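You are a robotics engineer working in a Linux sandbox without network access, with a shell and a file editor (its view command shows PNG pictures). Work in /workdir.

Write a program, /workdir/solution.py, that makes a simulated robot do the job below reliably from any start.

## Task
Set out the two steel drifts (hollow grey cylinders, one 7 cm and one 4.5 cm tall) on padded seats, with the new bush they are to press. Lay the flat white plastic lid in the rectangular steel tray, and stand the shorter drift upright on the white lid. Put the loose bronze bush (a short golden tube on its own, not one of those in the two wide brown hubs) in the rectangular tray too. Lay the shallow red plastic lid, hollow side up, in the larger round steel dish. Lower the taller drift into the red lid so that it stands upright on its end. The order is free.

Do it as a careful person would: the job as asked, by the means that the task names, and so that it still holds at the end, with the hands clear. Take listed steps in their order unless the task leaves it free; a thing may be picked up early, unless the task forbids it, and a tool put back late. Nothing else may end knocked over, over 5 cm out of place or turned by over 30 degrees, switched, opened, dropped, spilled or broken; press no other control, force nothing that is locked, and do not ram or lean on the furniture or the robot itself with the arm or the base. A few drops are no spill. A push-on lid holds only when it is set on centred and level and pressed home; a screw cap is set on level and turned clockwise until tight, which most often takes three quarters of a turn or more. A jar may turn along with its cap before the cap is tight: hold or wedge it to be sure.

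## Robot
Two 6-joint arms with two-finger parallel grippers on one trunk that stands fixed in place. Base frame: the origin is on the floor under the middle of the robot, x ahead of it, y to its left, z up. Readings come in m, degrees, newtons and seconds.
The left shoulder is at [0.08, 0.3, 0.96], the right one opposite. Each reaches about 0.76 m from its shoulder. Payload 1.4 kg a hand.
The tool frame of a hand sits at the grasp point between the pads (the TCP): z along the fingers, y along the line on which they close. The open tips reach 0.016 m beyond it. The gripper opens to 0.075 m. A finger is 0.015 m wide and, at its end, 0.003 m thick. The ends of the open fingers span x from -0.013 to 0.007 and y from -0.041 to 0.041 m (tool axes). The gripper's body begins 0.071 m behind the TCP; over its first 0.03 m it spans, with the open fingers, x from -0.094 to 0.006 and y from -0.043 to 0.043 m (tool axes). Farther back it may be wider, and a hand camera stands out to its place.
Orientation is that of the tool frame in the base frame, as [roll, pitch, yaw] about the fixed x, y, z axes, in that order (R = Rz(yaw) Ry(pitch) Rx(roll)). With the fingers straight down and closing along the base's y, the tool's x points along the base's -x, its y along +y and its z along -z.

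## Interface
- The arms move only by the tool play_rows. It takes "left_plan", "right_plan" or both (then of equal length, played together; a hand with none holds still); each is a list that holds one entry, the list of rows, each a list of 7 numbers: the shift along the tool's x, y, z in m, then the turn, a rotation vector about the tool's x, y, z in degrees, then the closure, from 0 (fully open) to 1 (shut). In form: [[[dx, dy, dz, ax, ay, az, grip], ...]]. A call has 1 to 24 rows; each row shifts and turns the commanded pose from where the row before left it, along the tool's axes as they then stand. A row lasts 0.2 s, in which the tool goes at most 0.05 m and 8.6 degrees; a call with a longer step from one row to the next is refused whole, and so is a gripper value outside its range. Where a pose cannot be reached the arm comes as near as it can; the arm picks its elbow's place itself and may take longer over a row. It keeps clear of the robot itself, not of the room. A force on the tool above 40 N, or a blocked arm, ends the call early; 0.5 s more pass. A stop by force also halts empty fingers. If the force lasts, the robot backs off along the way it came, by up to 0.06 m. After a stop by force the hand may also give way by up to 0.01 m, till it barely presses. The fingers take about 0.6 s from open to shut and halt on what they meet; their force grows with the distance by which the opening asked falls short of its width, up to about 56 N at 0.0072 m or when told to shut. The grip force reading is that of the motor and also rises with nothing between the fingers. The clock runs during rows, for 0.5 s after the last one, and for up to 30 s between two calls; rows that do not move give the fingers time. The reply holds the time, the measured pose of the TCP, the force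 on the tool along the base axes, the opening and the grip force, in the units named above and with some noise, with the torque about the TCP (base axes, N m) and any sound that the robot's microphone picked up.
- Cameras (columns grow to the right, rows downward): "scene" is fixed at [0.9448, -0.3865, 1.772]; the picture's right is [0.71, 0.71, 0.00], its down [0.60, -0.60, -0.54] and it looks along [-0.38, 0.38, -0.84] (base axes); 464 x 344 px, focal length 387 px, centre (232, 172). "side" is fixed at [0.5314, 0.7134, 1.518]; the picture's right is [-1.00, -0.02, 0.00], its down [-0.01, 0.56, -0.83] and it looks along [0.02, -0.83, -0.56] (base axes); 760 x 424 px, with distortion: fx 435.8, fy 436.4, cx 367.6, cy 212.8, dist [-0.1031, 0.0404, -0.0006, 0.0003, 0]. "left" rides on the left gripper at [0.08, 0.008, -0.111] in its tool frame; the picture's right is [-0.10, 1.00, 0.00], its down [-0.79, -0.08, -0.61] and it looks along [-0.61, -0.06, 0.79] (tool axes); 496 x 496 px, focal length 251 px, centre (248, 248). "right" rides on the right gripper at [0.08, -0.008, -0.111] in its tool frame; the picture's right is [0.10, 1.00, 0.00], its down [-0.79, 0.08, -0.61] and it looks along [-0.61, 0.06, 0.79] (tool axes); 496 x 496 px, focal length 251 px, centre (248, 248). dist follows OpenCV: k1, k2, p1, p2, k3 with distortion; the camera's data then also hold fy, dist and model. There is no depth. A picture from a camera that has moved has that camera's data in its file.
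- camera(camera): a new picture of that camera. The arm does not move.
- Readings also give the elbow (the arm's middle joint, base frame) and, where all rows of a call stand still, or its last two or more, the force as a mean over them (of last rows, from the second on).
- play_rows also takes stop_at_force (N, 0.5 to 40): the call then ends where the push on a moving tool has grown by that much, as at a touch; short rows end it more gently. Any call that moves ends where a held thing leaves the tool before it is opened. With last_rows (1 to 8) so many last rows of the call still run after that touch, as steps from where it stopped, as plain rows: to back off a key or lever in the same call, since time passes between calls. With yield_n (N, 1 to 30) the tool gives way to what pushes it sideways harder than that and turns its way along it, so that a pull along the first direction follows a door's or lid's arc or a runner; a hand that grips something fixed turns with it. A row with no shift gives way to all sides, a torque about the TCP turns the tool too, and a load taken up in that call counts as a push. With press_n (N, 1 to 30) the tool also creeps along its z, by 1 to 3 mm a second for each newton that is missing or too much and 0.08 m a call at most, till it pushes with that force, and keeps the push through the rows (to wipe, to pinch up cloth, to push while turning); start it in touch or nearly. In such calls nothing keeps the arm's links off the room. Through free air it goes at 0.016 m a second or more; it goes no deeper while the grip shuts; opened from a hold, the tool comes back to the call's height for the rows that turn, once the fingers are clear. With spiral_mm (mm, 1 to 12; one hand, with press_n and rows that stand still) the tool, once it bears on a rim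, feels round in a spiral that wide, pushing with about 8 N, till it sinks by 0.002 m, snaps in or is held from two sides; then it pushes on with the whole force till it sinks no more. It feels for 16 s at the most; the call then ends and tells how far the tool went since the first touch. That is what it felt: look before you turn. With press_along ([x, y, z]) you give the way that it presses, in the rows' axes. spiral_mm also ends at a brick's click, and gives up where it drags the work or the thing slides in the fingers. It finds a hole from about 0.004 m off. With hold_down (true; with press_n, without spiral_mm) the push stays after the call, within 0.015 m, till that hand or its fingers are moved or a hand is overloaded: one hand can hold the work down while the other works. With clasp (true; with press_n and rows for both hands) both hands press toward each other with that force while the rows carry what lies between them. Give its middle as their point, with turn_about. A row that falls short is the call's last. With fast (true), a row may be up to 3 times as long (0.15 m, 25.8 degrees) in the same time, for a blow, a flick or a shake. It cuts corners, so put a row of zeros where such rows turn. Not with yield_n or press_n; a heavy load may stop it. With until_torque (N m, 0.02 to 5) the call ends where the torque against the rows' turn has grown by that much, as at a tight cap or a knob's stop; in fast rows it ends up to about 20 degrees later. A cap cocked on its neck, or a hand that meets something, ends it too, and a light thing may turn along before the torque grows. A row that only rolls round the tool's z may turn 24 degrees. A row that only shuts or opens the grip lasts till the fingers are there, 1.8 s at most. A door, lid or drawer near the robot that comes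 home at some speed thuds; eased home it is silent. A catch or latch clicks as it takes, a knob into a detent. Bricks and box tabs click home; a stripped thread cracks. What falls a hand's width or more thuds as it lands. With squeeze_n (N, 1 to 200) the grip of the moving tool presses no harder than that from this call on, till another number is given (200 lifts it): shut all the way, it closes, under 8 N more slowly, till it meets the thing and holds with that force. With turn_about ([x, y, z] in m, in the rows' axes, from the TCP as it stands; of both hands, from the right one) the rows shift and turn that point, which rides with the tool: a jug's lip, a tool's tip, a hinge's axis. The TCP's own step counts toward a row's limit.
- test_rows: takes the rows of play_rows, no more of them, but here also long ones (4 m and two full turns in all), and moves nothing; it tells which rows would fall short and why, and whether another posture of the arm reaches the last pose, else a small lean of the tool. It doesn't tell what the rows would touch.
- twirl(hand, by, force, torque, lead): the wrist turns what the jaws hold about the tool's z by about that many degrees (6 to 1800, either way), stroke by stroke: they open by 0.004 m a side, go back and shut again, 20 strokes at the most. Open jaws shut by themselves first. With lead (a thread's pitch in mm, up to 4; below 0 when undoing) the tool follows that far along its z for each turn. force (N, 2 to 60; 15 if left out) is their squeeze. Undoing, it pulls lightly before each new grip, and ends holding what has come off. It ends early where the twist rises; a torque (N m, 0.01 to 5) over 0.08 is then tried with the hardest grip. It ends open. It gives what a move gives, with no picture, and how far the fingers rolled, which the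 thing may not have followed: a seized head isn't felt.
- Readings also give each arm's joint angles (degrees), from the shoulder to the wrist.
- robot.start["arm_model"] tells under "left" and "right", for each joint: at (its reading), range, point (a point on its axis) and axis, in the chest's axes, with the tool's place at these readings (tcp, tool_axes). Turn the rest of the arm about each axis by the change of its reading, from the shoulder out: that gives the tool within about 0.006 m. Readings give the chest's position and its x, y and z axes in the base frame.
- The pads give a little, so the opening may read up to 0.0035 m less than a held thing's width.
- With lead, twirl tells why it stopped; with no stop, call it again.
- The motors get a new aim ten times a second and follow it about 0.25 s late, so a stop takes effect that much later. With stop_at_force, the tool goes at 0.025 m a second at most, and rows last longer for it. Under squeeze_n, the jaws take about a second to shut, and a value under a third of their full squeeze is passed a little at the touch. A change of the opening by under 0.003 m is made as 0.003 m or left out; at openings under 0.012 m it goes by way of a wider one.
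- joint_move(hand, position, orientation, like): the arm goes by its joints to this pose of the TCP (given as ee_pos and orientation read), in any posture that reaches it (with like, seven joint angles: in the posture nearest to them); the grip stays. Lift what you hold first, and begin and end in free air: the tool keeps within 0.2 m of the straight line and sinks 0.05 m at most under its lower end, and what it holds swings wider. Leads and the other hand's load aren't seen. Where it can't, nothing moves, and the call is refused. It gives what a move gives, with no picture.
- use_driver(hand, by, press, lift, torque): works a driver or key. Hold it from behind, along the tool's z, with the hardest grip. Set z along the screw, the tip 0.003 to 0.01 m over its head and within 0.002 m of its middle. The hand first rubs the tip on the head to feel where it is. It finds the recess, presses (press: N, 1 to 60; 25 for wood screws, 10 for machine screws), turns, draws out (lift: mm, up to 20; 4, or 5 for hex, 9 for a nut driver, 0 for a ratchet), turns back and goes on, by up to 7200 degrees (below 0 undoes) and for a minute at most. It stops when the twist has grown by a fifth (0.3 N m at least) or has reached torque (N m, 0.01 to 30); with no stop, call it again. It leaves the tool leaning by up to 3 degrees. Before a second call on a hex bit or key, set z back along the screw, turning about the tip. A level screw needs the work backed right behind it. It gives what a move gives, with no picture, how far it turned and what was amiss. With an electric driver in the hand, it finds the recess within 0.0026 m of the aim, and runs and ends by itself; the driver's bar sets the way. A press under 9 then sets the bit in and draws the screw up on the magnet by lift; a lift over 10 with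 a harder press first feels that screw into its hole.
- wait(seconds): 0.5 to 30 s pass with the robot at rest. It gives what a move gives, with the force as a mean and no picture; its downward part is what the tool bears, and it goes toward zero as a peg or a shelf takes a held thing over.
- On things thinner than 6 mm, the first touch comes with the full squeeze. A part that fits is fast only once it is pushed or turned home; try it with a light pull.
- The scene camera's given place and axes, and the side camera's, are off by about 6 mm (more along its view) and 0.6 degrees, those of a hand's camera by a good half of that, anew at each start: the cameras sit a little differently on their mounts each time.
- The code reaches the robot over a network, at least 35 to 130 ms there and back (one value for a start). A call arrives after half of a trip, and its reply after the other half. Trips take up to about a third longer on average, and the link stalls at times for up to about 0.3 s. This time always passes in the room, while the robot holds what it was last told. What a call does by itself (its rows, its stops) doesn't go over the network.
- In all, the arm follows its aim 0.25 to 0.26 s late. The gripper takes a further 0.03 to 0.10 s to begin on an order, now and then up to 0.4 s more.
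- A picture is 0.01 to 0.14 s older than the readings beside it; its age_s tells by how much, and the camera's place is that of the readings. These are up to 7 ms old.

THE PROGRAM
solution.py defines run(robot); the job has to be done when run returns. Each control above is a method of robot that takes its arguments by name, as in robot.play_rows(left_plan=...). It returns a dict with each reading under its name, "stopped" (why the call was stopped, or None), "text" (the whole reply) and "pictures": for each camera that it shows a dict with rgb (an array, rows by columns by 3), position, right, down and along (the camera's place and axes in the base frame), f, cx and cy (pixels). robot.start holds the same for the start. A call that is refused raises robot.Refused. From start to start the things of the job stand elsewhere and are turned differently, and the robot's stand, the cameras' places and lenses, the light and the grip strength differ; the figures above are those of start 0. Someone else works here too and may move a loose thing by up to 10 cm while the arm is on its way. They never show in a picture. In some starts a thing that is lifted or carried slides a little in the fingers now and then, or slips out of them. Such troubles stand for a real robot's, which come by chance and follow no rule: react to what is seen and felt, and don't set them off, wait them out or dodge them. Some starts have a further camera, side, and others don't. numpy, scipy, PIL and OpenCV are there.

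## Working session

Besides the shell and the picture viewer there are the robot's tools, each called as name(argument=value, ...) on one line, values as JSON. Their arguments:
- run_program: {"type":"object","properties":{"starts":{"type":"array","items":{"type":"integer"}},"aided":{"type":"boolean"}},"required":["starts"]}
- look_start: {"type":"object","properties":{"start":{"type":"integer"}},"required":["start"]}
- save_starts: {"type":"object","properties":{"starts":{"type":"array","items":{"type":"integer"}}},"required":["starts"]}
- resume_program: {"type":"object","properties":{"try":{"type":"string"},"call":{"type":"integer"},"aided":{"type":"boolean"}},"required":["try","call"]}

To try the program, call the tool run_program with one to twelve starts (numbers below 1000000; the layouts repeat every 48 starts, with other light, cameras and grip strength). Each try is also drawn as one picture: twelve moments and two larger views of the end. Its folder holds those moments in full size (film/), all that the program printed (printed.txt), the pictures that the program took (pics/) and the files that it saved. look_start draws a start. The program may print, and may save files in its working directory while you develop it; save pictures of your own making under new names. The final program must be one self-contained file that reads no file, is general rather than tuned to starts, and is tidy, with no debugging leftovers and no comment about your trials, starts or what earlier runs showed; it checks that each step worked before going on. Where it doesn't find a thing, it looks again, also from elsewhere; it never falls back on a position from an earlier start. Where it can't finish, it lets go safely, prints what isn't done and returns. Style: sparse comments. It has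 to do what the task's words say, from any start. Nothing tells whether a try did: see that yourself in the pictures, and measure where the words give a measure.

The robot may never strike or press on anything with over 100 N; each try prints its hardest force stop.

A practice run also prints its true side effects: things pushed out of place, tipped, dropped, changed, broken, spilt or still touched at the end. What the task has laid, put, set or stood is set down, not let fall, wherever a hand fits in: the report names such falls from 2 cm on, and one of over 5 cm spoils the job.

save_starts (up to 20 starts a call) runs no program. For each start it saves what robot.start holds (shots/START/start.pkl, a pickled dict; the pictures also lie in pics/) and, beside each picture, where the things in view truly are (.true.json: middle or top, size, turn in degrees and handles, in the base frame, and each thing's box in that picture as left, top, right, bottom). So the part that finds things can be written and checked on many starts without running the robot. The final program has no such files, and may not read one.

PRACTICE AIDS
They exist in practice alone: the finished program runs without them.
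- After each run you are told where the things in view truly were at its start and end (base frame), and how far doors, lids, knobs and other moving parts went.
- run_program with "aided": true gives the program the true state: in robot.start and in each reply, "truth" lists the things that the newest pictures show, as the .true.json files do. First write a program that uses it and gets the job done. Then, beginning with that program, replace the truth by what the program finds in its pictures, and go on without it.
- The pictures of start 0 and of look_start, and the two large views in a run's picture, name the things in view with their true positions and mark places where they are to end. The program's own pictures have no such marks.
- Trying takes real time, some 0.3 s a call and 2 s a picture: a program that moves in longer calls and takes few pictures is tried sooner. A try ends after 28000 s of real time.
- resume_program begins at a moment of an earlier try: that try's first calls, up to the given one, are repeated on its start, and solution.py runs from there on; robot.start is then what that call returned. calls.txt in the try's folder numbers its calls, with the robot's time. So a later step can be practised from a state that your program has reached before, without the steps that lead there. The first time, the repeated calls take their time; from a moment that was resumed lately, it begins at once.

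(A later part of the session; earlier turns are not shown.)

```bash
cd /workdir; cat src/f_room.py src/g_plan.py
```

```text
# Sections through the hollow things: (distance beyond the rim, height), from the middle outward.
SECTIONS = {
    "tray": [(-0.2, 0.004), (-0.014, 0.004), (-0.005, 0.056), (0.0, 0.056), (-0.010, 0.0)],
    "dish": [(-0.2, 0.014), (-0.011, 0.014), (-0.002, 0.042), (0.001, 0.042), (-0.005, 0.0)],
    "red lid": [(-0.2, 0.004), (-0.006, 0.004), (-0.002, 0.012), (0.0, 0.012), (-0.003, 0.0)],
}
TIP, HEEL = np.array([[0.006, 0.0, 0.016], [-0.013, 0.0, 0.016]])
ROOM = 0.012


def floor_of(name):
    return SECTIONS[name][0][1] if name in SECTIONS else SHAPES[name][1]


def distance_to(name, b, z):
    """Signed distance to a thing's wall from points that lie b beyond its rim and z over its foot."""
    top = SHAPES[name][1]
    section = np.array(SECTIONS.get(name, [(-0.2, top), (0.0, top), (0.0, 0.0), (-0.2, 0.0)]))
    walls = section[name in SECTIONS:]
    distance = np.full(b.shape, np.inf)
    for (b0, z0), (db, dz) in zip(walls, np.diff(walls, axis=0)):
        t = np.clip(((b - b0) * db + (z - z0) * dz) / (db * db + dz * dz), 0, 1)
        distance = np.minimum(distance, np.hypot(b - b0 - t * db, z - z0 - t * dz))
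    foot = np.argmin(section[:, 1])
    depth = np.interp(b, *section[:foot].T) - z
    inside = (z > -0.002) & (depth > 0.001) & (b < section[foot, 0] * (1 - z / top))
    return np.where(inside, -depth if name in SECTIONS else -distance, distance)


def clearance(world, points, ignore=()):
    """Least distance to the things from each set of points."""
    distance = np.full(points.shape[:-1], 0.03)
    for name in set(world.level) - set(ignore):
        origin, axes = world.frame(name)
        corners = placed((origin, axes), body_points(name))
        near = np.ones(distance.shape, bool)
        for k in range(3):
            near &= (points[..., k] > corners[:, k].min() - 0.03) & (points[..., k] < corners[:, k].max() + 0.03)
        local = (points[near] - origin) @ axes
        distance[near] = np.minimum(distance[near], distance_to(name, beyond_rim(name, local), local[:, 2]))
    return distance.min(-1)


def bench_clearance(world, points):
    ahead, above = world.past_edge(points), points[..., 2] - BENCH
    return np.where(ahead > 0, above, np.hypot(ahead, np.maximum(above, 0))).min(-1)


@lru_cache(maxsize=None)
def hand_points(gap):
    """Points on the fingers, and on the body and camera, in the tool frame."""
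    z = np.linspace(0.016, -0.07, 19)
    back = np.interp(-z, [-0.016, -0.003, 0.031, 0.07], [-0.013, -0.015, -0.038, -0.065])
    thick = np.interp(-z, [-0.016, 0.01, 0.043, 0.055, 0.07], [0.0034, 0.008, 0.021, 0.022, 0.01])
    fingers = [np.column_stack([0.0065 + s * (back - 0.0065), side * (gap / 2 + t * thick), z])
               for side in (-1, 1) for s, t in ((0, 0), (0, 1), (0.5, 1), (1, 0.8), (1, 0))]
    grid = np.mgrid[-0.094:0.006:9j, -0.046:0.046:9j, -0.101:-0.071:3j].reshape(3, -1).T
    box = grid[(abs(grid[:, 0] + 0.044) > 0.045) | (abs(grid[:, 1]) > 0.045)]
    circle = ring("hand", 1.0, 10)[0]
    parts = [box] + [0.033 * circle + [-OFFSET, 0, z] for z in (-0.12, -0.145, -0.17, -0.2)]
    parts += [0.006 * circle[::2, ::-1] + [x, 0, -0.111] for x in np.arange(0.01, 0.07, 0.01)]
    parts += [0.016 * np.roll(circle, k, axis=1) + [0.08, y, -0.111] for k in range(3) for y in (-0.006, 0.006)]
    return np.vstack(fingers), np.vstack(parts)


def swept(gap, width):
    """Points that the pads pass through as they close on a thing."""
    ways = np.arange(width / 2, gap / 2, 0.002)[:, None] * [0, 1, 0]
    return np.vstack([corner + side * ways for corner in (TIP, HEEL, np.zeros(3)) for side in (-1, 1)])


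def body_points(name):
    """Points round a thing's foot and top, in its own frame."""
    radius, height, _ = SHAPES[name]
    return np.vstack([ring(name, radius, 16)[0] + z * UP for z in (0, height)])


def placed(pose, points):
    return pose[0][..., None, :] + points @ pose[1].swapaxes(-1, -2)


def reach(arm, pose):
    """How much stretch and joint travel (as a length) the arm has left at true poses."""
    angles, slack, _, _ = posture(arm.side, *arm.world.read_tool(arm.side, *pose))
    travel = np.minimum(angles - JOINT_RANGE[0], JOINT_RANGE[1] - angles).min(-1)
    return np.minimum(np.minimum(slack - 0.001, posture(arm.side, *pose)[1]), 0.003 * (travel - 2))


def raised(arm, pose, height):
    """The pose at another height, drawn back toward the shoulder if the arm would be too stretched there."""
    def slack(p):
        return np.minimum(*(posture(arm.side, *q)[1] for q in ((p, pose[1]), arm.world.read_tool(arm.side, p, pose[1]))))

    p, wanted = pose[0].copy(), np.clip(slack(pose[0]), 0.003, 0.015)
    p[..., 2] = height
    for _ in range(3):
        p = p - np.maximum(0, wanted - slack(p))[..., None] * heading(bearing(arm.side, p))
    return p, pose[1]


def room(world, pose, gap, load=None, ignore=()):
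    """Clearance of the hand and its load (points in the tool frame) at true poses."""
    fingers, body = (placed(pose, points) for points in hand_points(round(gap, 3)))
    parts = [clearance(world, fingers, ignore), clearance(world, body), bench_clearance(world, body),
             np.where(bench_clearance(world, fingers) < -0.001, -0.03, 0.03)]
    return np.min(parts if load is None else parts + [clearance(world, placed(pose, load), ignore)], 0)


def room_along(world, path, gap, load=None, ignore=()):
    poses = [path[0]] + [pose for a, b in zip(path, path[1:]) for pose in between(a, b, 0.012)]
    return room(world, stacked(poses), gap, load, ignore).min()


def stacked(poses):
    return np.array([p for p, _ in poses]), np.array([R for _, R in poses])


# How standing things are held: fingertip height over the foot and lead past the axis, spare opening to
# take and to leave, squeeze, how far the thing may lean when set down, and from how high it may be let go.
Grip = namedtuple("Grip", "height lead take leave squeeze lean drops")
GRIPS = {
    "bush": Grip(0.008, 0.002, 0.027, 0.007, 25, 9, (0, 0.005, 0.01)),
    "red lid": Grip(0.003, 0.002, 0.007, 0.007, 22, 12, (0, 0.005, 0.01)),
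    "short drift": Grip(0.023, 0.005, 0.039, 0.024, 200, 3, (0,)),
    "tall drift": Grip(0.044, 0.005, 0.043, 0.028, 200, 3, (0,)),
}
Way = namedtuple("Way", "pose gap width entry")
Goal = namedtuple("Goal", "spots stance")
TILTS = range(40, 74, 3)
SWINGS = (0, 8, -8, 16, -16, 25, -25, 40, -40)
FALLEN_GRIPS = ([(tilt, 0) for tilt in (61, 55, 67, 73, 49, 40, 30, 20, 82, 90, 110, 125, 140, 150)]
                + [(tilt, 180) for tilt in (30, 40, 55, 70, 90, 120)] + [(90, 90), (90, -90)])
OVERHEAD = 0.975


def choose(arm, candidates, gap, path_margin, ignore=()):
    """The (score, pose) with the most room and reach for its cost, out of (cost, pose) pairs."""
    if not candidates:
        return -1.0, None
    costs, poses = np.array([c for c, _ in candidates]), stacked([pose for _, pose in candidates])
    bound = np.minimum(reach(arm, poses) + 0.001, ROOM)
    able = bound > -0.003
    bound[able] = np.minimum(bound[able], room(arm.world, (poses[0][able], poses[1][able]), gap, ignore=ignore))
    winner = -1.0, None
    for k in np.argsort(costs - bound)[:40]:
        if bound[k] - costs[k] <= winner[0] + 0.0003:
            break
        pose = candidates[k][1]
        winner = max(winner, (min(bound[k], path_margin(pose)) - costs[k], pose), key=first)
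    return winner


def shifted(pose, shift):
    return pose[0] + shift, pose[1]


def overhead(arm, pose, load=None):
    """The pose lifted until the hand and its load are above everything."""
    points = np.vstack(hand_points(MAX_GAP) + (() if load is None else (load,)))
    return raised(arm, pose, max(pose[0][2], OVERHEAD - (points @ pose[1][2]).min()))


def above(arm, pose, height):
    """On the slant along which the shoulder alone lowers the hand to the pose."""
    return shifted(pose, height * (UP - 0.4 * heading(bearing(arm.side, pose[0]))))


def run_up(pose):
    return shifted(pose, 0.012 * UP - 0.035 * pose[1][:, 2])


def in_tool(pose, frame):
    return (frame[0] - pose[0]) @ pose[1], pose[1].T @ frame[1]


def tool_at(frame, held):
    R = frame[1] @ held[1].T
    return frame[0] - R @ held[0], R


def load_points(name, held):
    return placed(held, body_points(name))


def side_grips(arm, name):
    """Ways to hold a standing thing: a cost, the width between the pads, and the (cost, pose) pairs that do it."""
    foot, grip = arm.world.place(name), GRIPS[name]
    for tilt in sorted(TILTS, key=lambda t: abs(t - 49)):
        candidates = []
        for swing in SWINGS + (60, -60):
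            azimuth = bearing(arm.side, foot) + swing
            R = attitude(azimuth, tilt)
            candidates.append((abs(swing) * 5e-5, (foot + grip.height * UP + grip.lead * heading(azimuth) - R @ TIP, R)))
        yield abs(tilt - 49) * 5e-5, 2 * SHAPES[name][0], candidates


def fallen_grips(arm, name):
    """The same for a fallen thing: from all round its axis, across it or by its ends."""
    (origin, axes), (radius, length, _) = arm.world.frame(name), SHAPES[name]
    for tilt, roll in FALLEN_GRIPS:
        height = GRIPS[name].height + 0.008 if roll == 0 and tilt <= 90 else length / 2
        candidates = []
        for spin, depth in product(range(0, 360, 10), (0.012, 0.008, 0.005)):
            R, ahead = attitude(spin, tilt, roll), heading(spin)
            p = height * UP + (depth - abs(ahead @ R @ (TIP - HEEL)) / 2) * ahead - R @ (TIP + HEEL) / 2
            if tilt_of(axes @ R) < 75:
                candidates.append((0.4 * (0.012 - depth), (origin + axes @ p, axes @ R)))
        yield 0.0, length if abs(roll) == 90 else 2 * radius, candidates


def plan_take(arm, name, gap, width, candidates):
    def path_margin(pose):
        path = [overhead(arm, run_up(pose)), run_up(pose), pose, overhead(arm, pose)]
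        return min(room_along(arm.world, path, gap, ignore=[name]), clearance(arm.world, placed(pose, swept(gap, width)), [name]))

    return choose(arm, candidates, gap, path_margin, [name])


def standing(arm, name, held, spot):
    """(cost, tool axes) pairs with which a held thing stands near a spot; the bush may also lie."""
    allowed = GRIPS[name].lean
    tilts = range(31, 74, 6) if name == "bush" else tilt_of(held[1].T) + np.arange(-allowed, allowed + 1, 3)
    for tilt, swing in product(tilts, SWINGS):
        R = attitude(bearing(arm.side, spot) + swing, tilt)
        lean = np.degrees(np.arccos(np.clip(R[2] @ held[1][:, 2], -1, 1)))
        lean = abs((lean + 45) % 90 - 45) if name == "bush" else lean
        if lean < allowed + 4:
            yield abs(swing) * 5e-5 + 0.002 * lean / allowed, R


def crosswise(arm, name, held, spot):
    """The same for laying a drift across the arm's reach, where the wrist can take it so as to stand it up."""
    for turn, spin in product((-108, -95, 95, 108), range(0, 360, 10)):
        R = tipped(bearing(arm.side, spot) + turn, 90) @ rot(UP * np.radians(spin)) @ held[1].T
        roll = posture(arm.side, spot, R)[0][5]
        if tilt_of(R) < 70 and abs(roll) < 110:
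            yield abs(roll) * 1e-5, R


def plan_set(arm, name, held, width, goal):
    """The pose that puts a held thing on one of the goal's spots."""
    load, gap = load_points(name, held), leaving(name, width, goal)
    candidates = []
    for turn_cost, R in goal.stance(arm, name, held, np.mean([spot for _, spot in goal.spots], 0)):
        offset = np.r_[(R @ middle(name, held))[:2], (load @ R[2]).min()]
        candidates += [(cost + turn_cost + 0.3 * drop, (spot + drop * UP - offset, R))
                       for (cost, spot), drop in product(goal.spots, GRIPS[name].drops)]

    def path_margin(pose):
        down = [overhead(arm, above(arm, pose, 0.03), load), above(arm, pose, 0.03), above(arm, pose, 0.015)]
        away = [pose, run_up(pose), overhead(arm, run_up(pose))]
        return min(room_along(arm.world, down, gap, load, flat), room_along(arm.world, away, gap, None, flat))

    flat = ["white lid"]
    return choose(arm, candidates, gap, path_margin, flat)


def leaving(name, width, goal):
    return min(MAX_GAP, width + (GRIPS[name].leave if goal.stance is standing else 0.012))


def seat_goal(arm, name):
    """Where a thing may stand on its seat."""
    world, seat = arm.world, SEATS[name]
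    origin, axes = world.frame(seat)
    origin = origin + floor_of(seat) * UP
    if name == "white lid":
        spots = [(0.1 * (0.012 - x) + 0.004 * (y < 0), origin + axes @ [x, y, 0]) for x in (0.012, 0.005) for y in (0.027, -0.027)]
        return Goal([(cost - min(0, clearance(world, spot + body_points(name), [name, seat])), spot) for cost, spot in spots], standing)
    if seat == "tray":
        spots = origin + np.mgrid[-0.03:0.03:7j, -0.054:0.054:13j, 0:0:1j].reshape(3, -1).T @ axes.T
        if not world.upright("white lid") or world.seat("white lid") != "tray":
            spots = spots[(spots - origin) @ axes[:, 1] < -0.04]
        gaps = clearance(world, spots[:, None] + body_points(name) + 0.002 * UP, [name])
        return Goal([(0.5 * max(0, ROOM - gap), spot) for gap, spot in zip(gaps, spots) if gap > 0.002], standing)
    play, price = {"white lid": (0.016, 0.15), "dish": (0.021, 0.1), "red lid": (0.004, 0.6)}[seat]
    ways = [heading(a) * r for r in (play / 2, play) for a in range(0, 360, 45)]
    return Goal([(price * np.linalg.norm(way), origin + way) for way in [np.zeros(3)] + ways], standing)


def free_spots(world, name, costs):
    """The cheapest few (cost, place) pairs on the free strip along the bench's edge."""
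    spots = np.mgrid[0.04:0.1:4j, -0.42:0.42:43j, BENCH:BENCH:1j].reshape(3, -1).T
    spots[:, 0] -= world.past_edge(spots * [0, 1, 0])
    cost = costs(spots) + 0.03 * np.maximum(0, 0.06 - world.past_edge(spots))
    for other in set(world.level) - {name}:
        frame = world.frame(other)
        apart = np.linalg.norm((spots - middle(other, frame))[:, :2], axis=1) - SHAPES[other][0] - SHAPES[name][0]
        cost += 0.15 * np.maximum(0, 0.06 - apart)
    return [(cost[k] - cost.min(), spots[k]) for k in np.argsort(cost)[:5]]


def aside_goal(arm, name):
    """Standing on the bench near its seat, out of the lanes along which the hands go to the containers."""
    containers = [arm.world.place(other) for other in CONTAINERS if other in arm.world.level]
    own = CONTAINERS[name in ("red lid", "tall drift")]

    def costs(spots):
        cost = 0.1 * np.maximum(0, np.linalg.norm(spots - arm_base(arm.side), axis=1) - 0.58)
        for place in containers:
            side = "left" if place[1] > 0 else "right"
            cost += 0.05 * np.maximum(0, 0.09 - abs((spots - place) @ heading(bearing(side, place) + 90)))
        return cost + (0.02 * abs(spots[:, 1] - arm.world.place(own)[1]) if own in arm.world.level else 0)

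    return Goal(free_spots(arm.world, name, costs), standing)


def turning_goal(arm, name):
    """Lying on the bench near the shoulder."""
    def costs(spots):
        return 0.1 * np.maximum(0.42, np.linalg.norm(spots - arm_base(arm.side), axis=1))

    return Goal(free_spots(arm.world, name, costs), crosswise)


def plan_carry(arm, name, goal):
    """The best (score, way) to take a thing such that it can also be put down at the goal."""
    world, winner = arm.world, (-1.0, None)
    frame = world.frame(name)
    for cost, width, candidates in (side_grips if world.upright(name) else fallen_grips)(arm, name):
        if not (candidates and goal.spots and any(goal.stance(arm, name, in_tool(candidates[0][1], frame), goal.spots[0][1]))):
            continue
        for gap in sorted({min(MAX_GAP, width + spare) for spare in (GRIPS[name].take, 0.014)}, reverse=True):
            price = cost + 0.5 * max(0, min(0.024, GRIPS[name].take) - gap + width)
            score, pose = plan_take(arm, name, gap, width, candidates) if ROOM - price > winner[0] else winner
            if score - price > max(winner[0], -0.005):
                with world.without(name):
                    there = plan_set(arm, name, in_tool(pose, frame), width, goal)[0]
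                winner = max(winner, (min(score, there) - price, Way(pose, gap, width, run_up(pose)[0] - pose[0])), key=first)
                if there < score:
                    break
    return winner


def bite(name, middles, axes):
    """How deep between the pads a drift lies, and how far from square to them, all in the tool frame."""
    radius, length, _ = SHAPES[name]
    skew = np.arcsin(np.clip(abs(axes[:, 1]), 0, 1))
    usable = np.maximum(0, length / 2 - 0.003 - radius * np.tan(skew))
    x, _, z = (middles + np.linspace(-usable, usable, 15)[..., None] * axes).T
    depth = np.min([TIP[2] - z, TIP[0] - x, x - HEEL[0], z + 0.015], 0)
    return np.sort(depth, 1)[:, -3], np.degrees(skew)


def plan_extract(arm, name):
    """The best (score, way) to pick a drift out of a tight place; the jaws may turn it as they close."""
    world, rng, winner = arm.world, np.random.default_rng(0), (-1.0, None)
    (radius, length, _), frame = SHAPES[name], world.frame(name)
    centre = middle(name, frame)

    def judge(trials, gap):
        R = attitude(bearing(arm.side, centre) + trials[:, 0], trials[:, 1], trials[:, 2])
        pose = centre - np.einsum("kij,kj->ki", R, trials[:, 3:]), R
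        depth, skew = bite(name, trials[:, 3:], frame[1][:, 2] @ R)
        endwise = (skew > 55) & (length < 0.05)
        cost = 0.5 * np.maximum(0, 0.006 - depth) + 2 * np.maximum(0, 0.002 - depth)
        cost += np.interp(np.where(endwise, 90 - skew, skew), [0, 25, 42, 90], [0, 0.001, 0.003, 0.05])
        margin = np.minimum(reach(arm, pose) + 0.001, 0.006)
        able = margin - cost > -0.015
        near = pose[0][able], R[able]
        fingers = (placed(near, hand_points(round(gap, 3))[0]) - frame[0]) @ frame[1]
        margin[able] = np.min([margin[able], room(world, near, gap, swept(gap, 2 * radius), [name]),
                               distance_to(name, beyond_rim(name, fingers), fingers[..., 2]).min(1)], 0)
        return np.where(able, margin - cost, margin - cost - 0.03), pose, endwise

    spread = np.array([30, 15, 0 if world.upright(name) else 35, 0.012, 0.006, 0.012])
    for gap in np.linspace(2 * radius + 0.009, MAX_GAP, 4):
        trials = [0, 50, 0, 0, 0, 0.008] + spread * rng.normal(size=(4000, 6))
        for jitter in (0.3, 0.15, 0.08, 0.04):
            trials = trials[np.argsort(-judge(trials, gap)[0])[:30]]
            trials = np.vstack([trials] + [trials + jitter * spread * rng.normal(size=trials.shape) for _ in range(15)])
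        scores, (p, R), endwise = judge(trials, gap)
        k = scores.argmax()
        way = Way((p[k], R[k]), gap, length if endwise[k] else 2 * radius, above(arm, (p[k], R[k]), 0.035)[0] - p[k])
        winner = max(winner, (scores[k], way), key=first)
    return winner


def squared(name, held, width):
    """A thing's frame in the tool frame once the jaws have centred it and turned it square."""
    radius, length, _ = SHAPES[name]
    axis = held[1][:, 2]
    aim = unit(axis * ([1, 0, 1] if width == 2 * radius else [0, 1, 0]))
    axes = rot(unit(np.cross(axis, aim)) * np.arccos(min(1, axis @ aim))) @ held[1]
    return middle(name, held) * [1, 0, 1] - axes[:, 2] * length / 2, axes


HOOK_GAP, PINCH_GAP, SLIP_GAP = 0.05, 0.04, 0.012
LID_RADIUS, LID_INSET, LID_READY = SHAPES["white lid"][0], 0.015, 0.024


def hook_lead(tilt):
    """How far beyond the white lid's middle the fingertips are when they bear on its far edge."""
    return np.sqrt(LID_RADIUS ** 2 - HOOK_GAP ** 2 / 4) + 0.004 * np.tan(np.radians(tilt))


def plan_hook(arm):
    """The pose behind the white lid from which it is drawn to the bench's edge."""
    world, lid = arm.world, arm.world.place("white lid")
    candidates = []
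    for azimuth, tilt in product(range(-50, 51, 10), range(30, 55, 4)):
        R = attitude(azimuth, tilt)
        pose = lid + (hook_lead(tilt) + 0.007) * heading(azimuth) - R @ TIP, R
        candidates.append((abs(azimuth) * 8e-5 + abs(tilt - 42) * 5e-5, pose))

    def path_margin(pose):
        ahead = forward(pose)
        way = -((world.past_edge(lid) - LID_INSET) / ahead[0] + 0.007) * ahead
        trail = lid + np.linspace(0.4, 1, 8)[:, None, None] * way + body_points("white lid")
        return min(room_along(world, [overhead(arm, pose), pose, shifted(pose, way)], HOOK_GAP, ignore=["white lid"]),
                   clearance(world, trail, ["white lid"]).min() + 0.008)

    return choose(arm, candidates, HOOK_GAP, path_margin, ["white lid"])


def forward(pose):
    return unit(pose[1][:, 2] * [1, 1, 0])


def pinching(world, azimuth, tilt, roll):
    """The pose with one finger over and one under the overhanging part of the white lid."""
    lid, R, ahead = world.place("white lid"), attitude(azimuth, tilt, roll), heading(azimuth)
    fingers = hand_points(PINCH_GAP)[0] @ R.T
    low = fingers[fingers @ R[:, 1] * R[2, 1] < 0] + (LID_RADIUS - 0.004) * -ahead + lid
    back = max(0, (world.past_edge(low).max() + 0.005) / ahead[0])
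    return lid + 0.003 * UP - (LID_RADIUS - 0.004 + back) * ahead, R


def plan_pinch(arm):
    world, candidates = arm.world, []
    for azimuth, tilt, roll in product(range(-45, 46, 15), (84, 78, 72, 66), (90, -90)):
        pose = pinching(world, azimuth, tilt, roll)
        overlap = LID_RADIUS + TIP[2] - np.linalg.norm((pose[0] - world.place("white lid"))[:2])
        hinge = posture(arm.side, *backed(pose))[2][3]
        if overlap > 0.011 and np.hypot(max(0, hinge[0] - 0.14), max(0, hinge[2] - 0.94)) > 0.055:
            candidates.append((0.5 * (0.02 - overlap) + (84 - tilt) * 2e-4 + abs(azimuth) * 2e-5 + (roll < 0) * 0.001, pose))

    def path_margin(pose):
        path = [overhead(arm, backed(pose)), backed(pose), pose]
        return min(room_along(world, path, PINCH_GAP, ignore=["white lid"]), reach(arm, stacked(path)).min() + 0.007)

    return choose(arm, candidates, PINCH_GAP, path_margin, ["white lid"])


def backed(pose):
    return shifted(pose, -0.03 * forward(pose))


def plan_lay(arm, held, goal):
    """The pose that rests the white lid's far edge such that the lid will lie on one of the goal's spots."""
    world, load = arm.world, load_points("white lid", held)
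    candidates = []
    for (cost, spot), swing, tilt in product(goal.spots, range(-32, 25, 8), range(43, 66, 3)):
        azimuth = bearing(arm.side, spot) + swing
        R = attitude(azimuth, tilt, 90 * np.sign(held[1][1, 2]))
        toe = spot + LID_RADIUS * heading(azimuth)
        candidates.append((cost + (65 - tilt) * 2e-4, (toe - R @ held[0] - LID_RADIUS * R[:, 2], R)))

    def path_margin(pose):
        return min(room_along(world, [overhead(arm, above(arm, pose, 0.03), load), above(arm, pose, 0.03), pose], SLIP_GAP),
                   room_along(world, [pose, slid_out(pose), overhead(arm, slid_out(pose))], SLIP_GAP))

    return choose(arm, candidates, SLIP_GAP, path_margin)


def pinched(up, ahead=LID_RADIUS):
    """The white lid's frame in the tool frame when it is pinched."""
    return np.array([0, -up * 0.0025, ahead]), rot([-up * np.pi / 2, 0, 0])


def plan_white_lid(arm):
    """The worst score of the moves that the white lid still needs."""
    near = arm.world.past_edge(arm.world.place("white lid")) < LID_READY
    score, pose = plan_pinch(arm) if near else plan_hook(arm)
    if pose is None:
        return score
    with arm.world.without("white lid"):
        return min(score + 0.003 * near, plan_lay(arm, pinched(1), seat_goal(arm, "white lid"))[0] + 0.002)


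def slid_out(pose):
    return shifted(pose, 0.002 * UP - 0.028 * pose[1][:, 2])
```

```bash
cd /workdir; cat src/h_find.py src/i_watch.py
```

```text
# Tilts of its axis at which a thing may come to rest after a fall.
RESTS = {"white lid": (8, 20, 40, 60), "red lid": (180, 20, 42, 64, 116, 138, 160), "bush": (90,),
         "short drift": (90, 180, 12, 60, 78, 102, 120), "tall drift": (90, 57, 68, 80, 100, 112)}


def stances(name, fallen):
    """The (azimuth, tilt) pairs in which a thing is looked for."""
    if name == "tray":
        return [(azimuth, 0) for azimuth in range(-80, 91, 10)]
    turns = {tilt: range(0, 180 if name == "bush" else 360, 12 if 45 < tilt < 135 else 30) for tilt in RESTS.get(name, ())}
    return [(0, 0)] + [(a, tilt) for tilt in turns if fallen for a in (turns[tilt] if tilt < 180 else [0])]


def resting(world, name, spots, axes):
    """The origins of a thing whose middle is over these spots and whose lowest part rests on something."""
    points = body_points(name) @ axes.T
    low = points[points[:, 2] < points[:, 2].min() + 0.001]
    origins = spots - axes[:, 2] * SHAPES[name][1] / 2
    origins[..., 2] = world.surface(origins + low.mean(0), name) - low[:, 2].min()
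    return origins


def vacant(world, name, origins, axes):
    """Where a thing would not run through another, and has something to lean on if it needs that."""
    radius, height, _ = SHAPES[name]
    heights, middles = (body_points(name) @ axes[2]), middle(name, (origins, axes))
    girth, leans = radius if abs(axes[2, 2]) > 0.999 else min(radius, height / 2), 0.05 < abs(axes[2, 2]) < 0.999
    free, propped = world.past_edge(middles) > -0.005, not leans
    for other in filter(world.upright, world.level):
        frame = world.frame(other)
        apart = beyond_rim(other, (middles - frame[0]) @ frame[1])
        low, high = (origins[:, 2] + h - frame[0][2] for h in (heights.min(), heights.max()))
        level = (low < SHAPES[other][1] - 0.001) & (high > 0.001)
        if not leans and name not in CARRIERS[other]:
            free &= ~level | ((abs(apart) if other in CARRIERS[name] else apart) > girth - 0.005)
        propped |= level & (apart < max(radius, height / 2) + 0.005)
    return free & propped


def untouched(world, view, points, name):
    """Which points a fixed camera shows just as they were before anything was moved."""
    if view.name not in world.backdrop:
        return np.zeros(len(points), bool)
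    change = view.smooth - world.backdrop[view.name]
    change = cv2.blur(np.float32(abs(change - np.median(change)).max(2) > 0.05), (7, 7))
    pixels = view.project(points)
    return view.shows(pixels) & world.in_sight(view, points, name) & (view.read(change, pixels) < 0.3)


def unexplained(world, view):
    """The view without the edges that the known things account for."""
    view = copy(view)
    view.hidden = view.hidden.copy()
    for name in world.level:
        points, tangents, _, _ = world.exposed(view, name, *world.frame(name))
        dashes = view.project(points[:, None] + [[-0.005], [0.005]] * tangents[:, None])
        cv2.polylines(view.hidden, list(np.clip(dashes.round(), -3000, 3000).astype(np.int32)), False, 255, 2)
    return view


def odds_map(view, name, origins, axes, step):
    """Rough log odds for a thing at each of many places, lenient where it may be partly hidden."""
    odds, middles = np.zeros(len(origins)), middle(name, (origins, axes))
    weights, streaks = looks(name, axes) * [1, 1, 1, 1, 1, 1, 0.5], streaked(name, axes)
    ahead = (middles - view.pose[0]) @ view.pose[1][:, 2] > 0.05
    todo = np.flatnonzero(ahead & (abs(view.project(middles) - view.size / 2) < 0.55 * view.size).all(1))
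    eyes = (view.pose[0] - origins) @ axes
    todo = todo[np.argsort(unit(eyes[todo])[:, 2])]
    for part in np.array_split(todo, 1 + len(todo) // 400) if len(todo) else ():
        facing = rot(np.arctan2(eyes[part, 1], eyes[part, 0])[:, None] * UP * (name != "tray"))
        points, tangents, outer = contour(name, np.median(np.einsum("ki,kij->kj", eyes[part], facing), 0), streaks)
        few, turned = np.linspace(0, len(points) - 1, 36).astype(int), axes @ facing
        points, tangents = placed((origins[part], turned), points[few]), tangents[few] @ turned.swapaxes(1, 2)
        odds[part] = traits(view, middles[part], points, tangents, outer[few], 0 if streaks else step) @ weights / len(few)
    return odds


def weigh(world, views, name, spot, stance, span):
    """Log odds for a thing near a spot, and the likeliest such spot."""
    axes = tipped(*stance)
    origin = resting(world, name, spot, axes)
    odds, shifts = zip(*(world.evidence(view, name, origin, axes, span) for view in views))
    return sum(odds), spot + np.average(shifts, 0, np.maximum(odds, 0.01))


def refine(world, views, name, spot, stance):
    """Climb from a rough find to the (log odds, spot, stance) that fits best."""
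    best = *weigh(world, views, name, spot, stance, 0.008), stance
    for turn, lean in [(8, 0), (0, 6), (4, 0), (0, 3)] if stance[1] % 180 and best[0] > -3 else ():
        for sign in (1, -1) if turn or stance[1] != 90 else ():
            other = best[2][0] + sign * turn, best[2][1] + sign * lean
            best = max(best, (*weigh(world, views, name, best[1], other, 0.004), other), key=first)
    return (*weigh(world, views, name, best[1], best[2], 0.004), best[2]) if name in world.lost_at else best


def search(world, views, name):
    """The likeliest (log odds, origin, axes) of a thing anywhere on the bench."""
    step = 0.005 if CARRIERS[name] else 0.008
    grid = np.mgrid[0.34:0.85:step, -0.56:0.56:step, 0:1][..., 0]
    spots, views = grid.reshape(3, -1).T, [unexplained(world, view) for view in views]
    lowest, (radius, height, _) = resting(world, name, spots, LEVEL), SHAPES[name]
    core = lowest + min(radius, height / 2) * UP
    still = np.any([untouched(world, view, core, name) for view in views], 0)
    away = np.linalg.norm((spots - world.lost_at.get(name, spots))[:, :2], axis=1)
    doubt = np.clip(60 * (away - 0.11), 0, 14) + 5 * still * (away > 0.04)
    probes = 0.7 * radius * heading(np.arange(0, 360, 90)) + np.array([[0.2], [0.7], [0.2], [0.7]]) * height * UP
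    sight = np.mean([[world.in_sight(view, lowest + probe, name) for view in views] for probe in probes], 0)
    peaks = {}
    for stance in stances(name, name in world.lost_at):
        axes = tipped(*stance)
        free = ~still & (away < (0.35 if stance[1] == 90 else 0.2)) if stance[1] else away >= 0
        origins = resting(world, name, spots[free], axes)
        keep = vacant(world, name, origins, axes)
        free[free] = keep
        odds = np.zeros((len(views), len(spots)))
        odds[:, free] = [odds_map(view, name, origins[keep], axes, step) for view in views]
        total = maximum_filter((odds * sight).reshape(-1, *grid.shape[1:]), (1, 3, 3)).sum(0)
        total = np.where(free, cv2.blur(total, (3, 3)).ravel() - doubt, -99).reshape(total.shape)
        tops = np.flatnonzero((total == maximum_filter(total, 7)).ravel() & free)
        peaks.setdefault(stance[1], []).extend((total.flat[k], k, stance) for k in tops)
    finds = [(-99.0, spots[0], (0, 0))]
    for tilt, found in peaks.items():
        for _, k, stance in sorted(found, reverse=True)[:8 if tilt in (0, 90) else 4]:
            odds, spot, stance = refine(world, views, name, spots[k], stance)
            finds.append((odds - doubt[k] - (tilt > 0) - 2 * (tilt % 90 > 0) - 3 * (tilt > 110), spot, stance))
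    world.finds = sorted(finds, key=first, reverse=True)
    odds, spot, stance = max(finds, key=first)
    return odds, resting(world, name, spot, tipped(*stance)), tipped(*stance)


def groove_depth(world, view, name):
    """How much darker a line runs round a drift near its supposed foot than near its top."""
    (origin, axes), (radius, length, _) = world.frame(name), SHAPES[name]
    eye = (view.pose[0] - origin) @ axes
    around = radius * heading(np.degrees(np.arctan2(eye[1], eye[0])) + np.linspace(-50, 50, 11))
    heights = length * np.array([[0.28], [0.72]]) + np.linspace(-0.005, 0.005, 21)
    points = origin + (around[:, None, None] + heights[..., None] * UP) @ axes.T
    pixels = view.project(points)
    seen = view.shows(pixels) & world.in_sight(view, points.reshape(-1, 3), name).reshape(pixels.shape[:-1])
    light = view.read(view.log, pixels[seen.all((1, 2))]).mean(-1)
    if len(light) < 5:
        return 0.0
    dips = maximum_filter(np.minimum(light[..., :-6], light[..., 6:]) - light[..., 3:-3], (1, 1, 3))
    return np.subtract(*np.median(dips, 0).max(-1))


def introduce(world, name, frame):
    """Enter a thing that was found, and lift onto it whatever stands there."""
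    world.assume(name, *frame, 0.008)
    for other in [other for other in world.level if name in CARRIERS[other]]:
        frame = world.frame(other)
        world.level[other] = resting(world, other, middle(other, frame), frame[1])[2]


def take_stock(world, views, names):
    """Bring the named things up to date from a set of pictures; return the log odds of each."""
    x, cov, last_seen, finds = world.x, world.cov.copy(), dict(world.last_seen), {}
    former, fallen = {name: world.frame(name) for name in world.level}, set(world.lost_at)
    for needed in (1.0, 4.0, 1.0, None):
        world.x, world.cov, world.last_seen = x.copy(), cov.copy(), dict(last_seen)
        for name in [name for name in finds if name in world.level]:
            introduce(world, name, finds[name])
        odds = Counter()
        for view in views:
            odds.update(world.update(view))
        for name in list(world.level):
            if odds[name] < DOUBT:
                world.forget(name)
        missing = [name for name in names if name not in world.level]
        usable = [view for view in views if view.aligned]
        if not missing or needed is None:
            break
        if len(usable) == len(world.fixed):
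            missing = [name for name in missing if not CARRIERS[name]] or missing
        # What a fallen thing may only be hiding gets a second look at its old place.
        hidden = [name for name in missing if name in former and fallen]
        for name in [name for name in missing if name not in hidden]:
            found, *frame = search(world, usable, name)
            if found > needed:
                finds[name] = frame
                introduce(world, name, frame)
        for name in hidden:
            finds[name] = former.pop(name)
            introduce(world, name, finds[name])
    for name in [name for name in world.level if "drift" in name]:
        if sum(groove_depth(world, view, name) for view in usable) < -0.3:
            origin, axes = world.frame(name)
            world.assume(name, origin + SHAPES[name][1] * axes[:, 2], axes * [-1, 1, -1], 0.003)
    world.lost_at = {name: place for name, place in world.lost_at.items() if name in missing}
    world.backdrop = world.backdrop or {view.name: view.smooth for view in views if view.name in world.fixed}
    return odds
# Where a hand looks from: ahead of its start, out from the middle, and its azimuth inward.
VANTAGES = [(0.08, 0.19, 8), (0.14, 0.12, 12), (0.04, 0.3, -4), (0.1, 0.06, 0)]


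def peering(arm, place):
    """The steepest pose over a place that the arm reaches with ease."""
    poses = [(np.r_[place[:2], BENCH + 0.14], attitude(bearing(arm.side, place), tilt)) for tilt in range(25, 60, 5)]
    return next((pose for pose in poses if reach(arm, pose) > 0.015), poses[-1])


class Setback(Exception):
    """A step did not work; the things must be looked for again."""


class Watcher:
    """Moves the hands through free air and keeps the estimate of the world up to date."""

    def __init__(self, robot):
        self.robot, self.world = robot, World(robot.start)
        self.arms = {side: Arm(robot, self.world, side) for side in SIGN}
        self.home = {side: (arm.pose()[0] + [-0.03, 0, 0.18], attitude(0, 40)) for side, arm in self.arms.items()}
        self.doubts, self.odds, self.dropped = Counter(), Counter(), set()

    def note(self, *a):
        pass

    def at_large(self):
        return [name for name in SHAPES if all(not arm.holds or arm.holds.name != name for arm in self.arms.values())]

    def missing(self):
        return [name for name in self.at_large() if name not in self.world.level]

    def load(self, arm):
        return load_points(arm.holds.name, arm.holds.frame) if arm.holds else None

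    def holding(self, arm):
        return arm.holds and 0.8 * arm.holds.width - 0.001 < arm.gap < arm.holds.width + 0.001

    def check_hold(self, arm):
        if arm.holds and not self.holding(arm):
            raise Setback(f"the {arm.holds.name} is not between the fingers")

    def go(self, arm, *poses, **options):
        if not arm.move(*poses, **options):
            raise Setback(f"the {arm.side} hand was stopped")
        self.check_hold(arm)

    def cross(self, arm, target):
        """Bring the hand over a pose, nowhere higher than the things on the way require."""
        start, load = arm.pose(), self.load(arm)
        step = 0.015 if arm.holds else 0.025
        p, R = stacked([start] + between(start, target, step))
        lowest = (R[:, 2] @ np.vstack(hand_points(MAX_GAP) + ((load,) if arm.holds else ())).T).min(1)
        height, free = np.maximum(p[:, 2], BENCH + 0.12 - lowest), True
        for level in BENCH + np.arange(0.11, 0.075 if self.missing() else 0.015, -0.005):
            trial = np.maximum(p[:, 2], level - lowest)
            free = free & (room(self.world, raised(arm, (p, R), trial), arm.gap, load) > 0.016)
            height[free] = trial[free]
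        apart = np.linalg.norm(p[:, None, :2] - p[:, :2], axis=-1)
        height = (height - np.maximum(apart - step, 0)).max(1)
        self.go(arm, *zip(*raised(arm, (p, R), height)), step=0.031)

    def picture(self, camera):
        """A new view, with the robot and what it holds masked out."""
        view = View(camera, self.robot.camera(camera=camera)["pictures"][camera])
        if camera in SIGN:
            arm = self.arms[camera]
            self.world.mask_hand(view, arm.gap)
            if arm.holds:
                hide(view, self.load(arm), 6)
            return view
        self.world.aim(view, self.world.x)
        ball = 0.04 * np.vstack([np.eye(3), -np.eye(3)])
        for arm in self.arms.values():
            joints = posture(arm.side, *arm.pose())[2][:5]
            joints = np.vstack([joints, placed(arm.pose(), np.array([[-OFFSET, 0, -0.1]]))])
            for part in [np.vstack([a + ball, b + ball]) for a, b in zip(joints, joints[1:])]:
                hide(view, part)
            for part in gripper_parts(arm.gap):
                hide(view, placed(arm.pose(), part))
        return view

    def watch(self, arm):
        return self.world.update(self.picture(arm.side))

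    def confirm(self, arm, *names):
        """Look again, and give up the step if one of these things has gone from its place."""
        for name in names:
            self.world.loosen(name, 0.002)
        odds = self.watch(arm)
        for name in names:
            if odds.get(name, 0) < DOUBT - max(0, self.doubts[name] - 1):
                self.doubts[name] += 1
                raise Setback(f"the {name} is not where it was")

    def rise(self):
        for side, arm in self.arms.items():
            self.go(arm, (self.home[side][0] - 0.09 * UP, attitude(0, 10)), self.home[side])

    def survey(self, vantage):
        """Look at the whole bench with every camera."""
        ahead, out, inward = vantage
        views = []
        for side, arm in self.arms.items():
            place = np.array([self.home[side][0][0] + 0.03 + ahead, out * SIGN[side], BENCH + 0.17])
            self.cross(arm, (place, attitude(-inward * SIGN[side], 35)))
            views.append(self.picture(side))
            for place in self.world.lost_at.values():
                if SIGN[side] * place[1] > -0.2:
                    self.cross(arm, peering(arm, place - (0.11 - ahead / 2) * heading(bearing(side, place))))
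                    views.append(self.picture(side))
            self.cross(arm, self.home[side])
            self.world.loosen(side, 0.004)
        views = [self.picture(camera) for camera in self.world.fixed] + views
        for name in self.world.level:
            self.world.loosen(name, 0.002)
        self.odds = take_stock(self.world, views, self.at_large())
```

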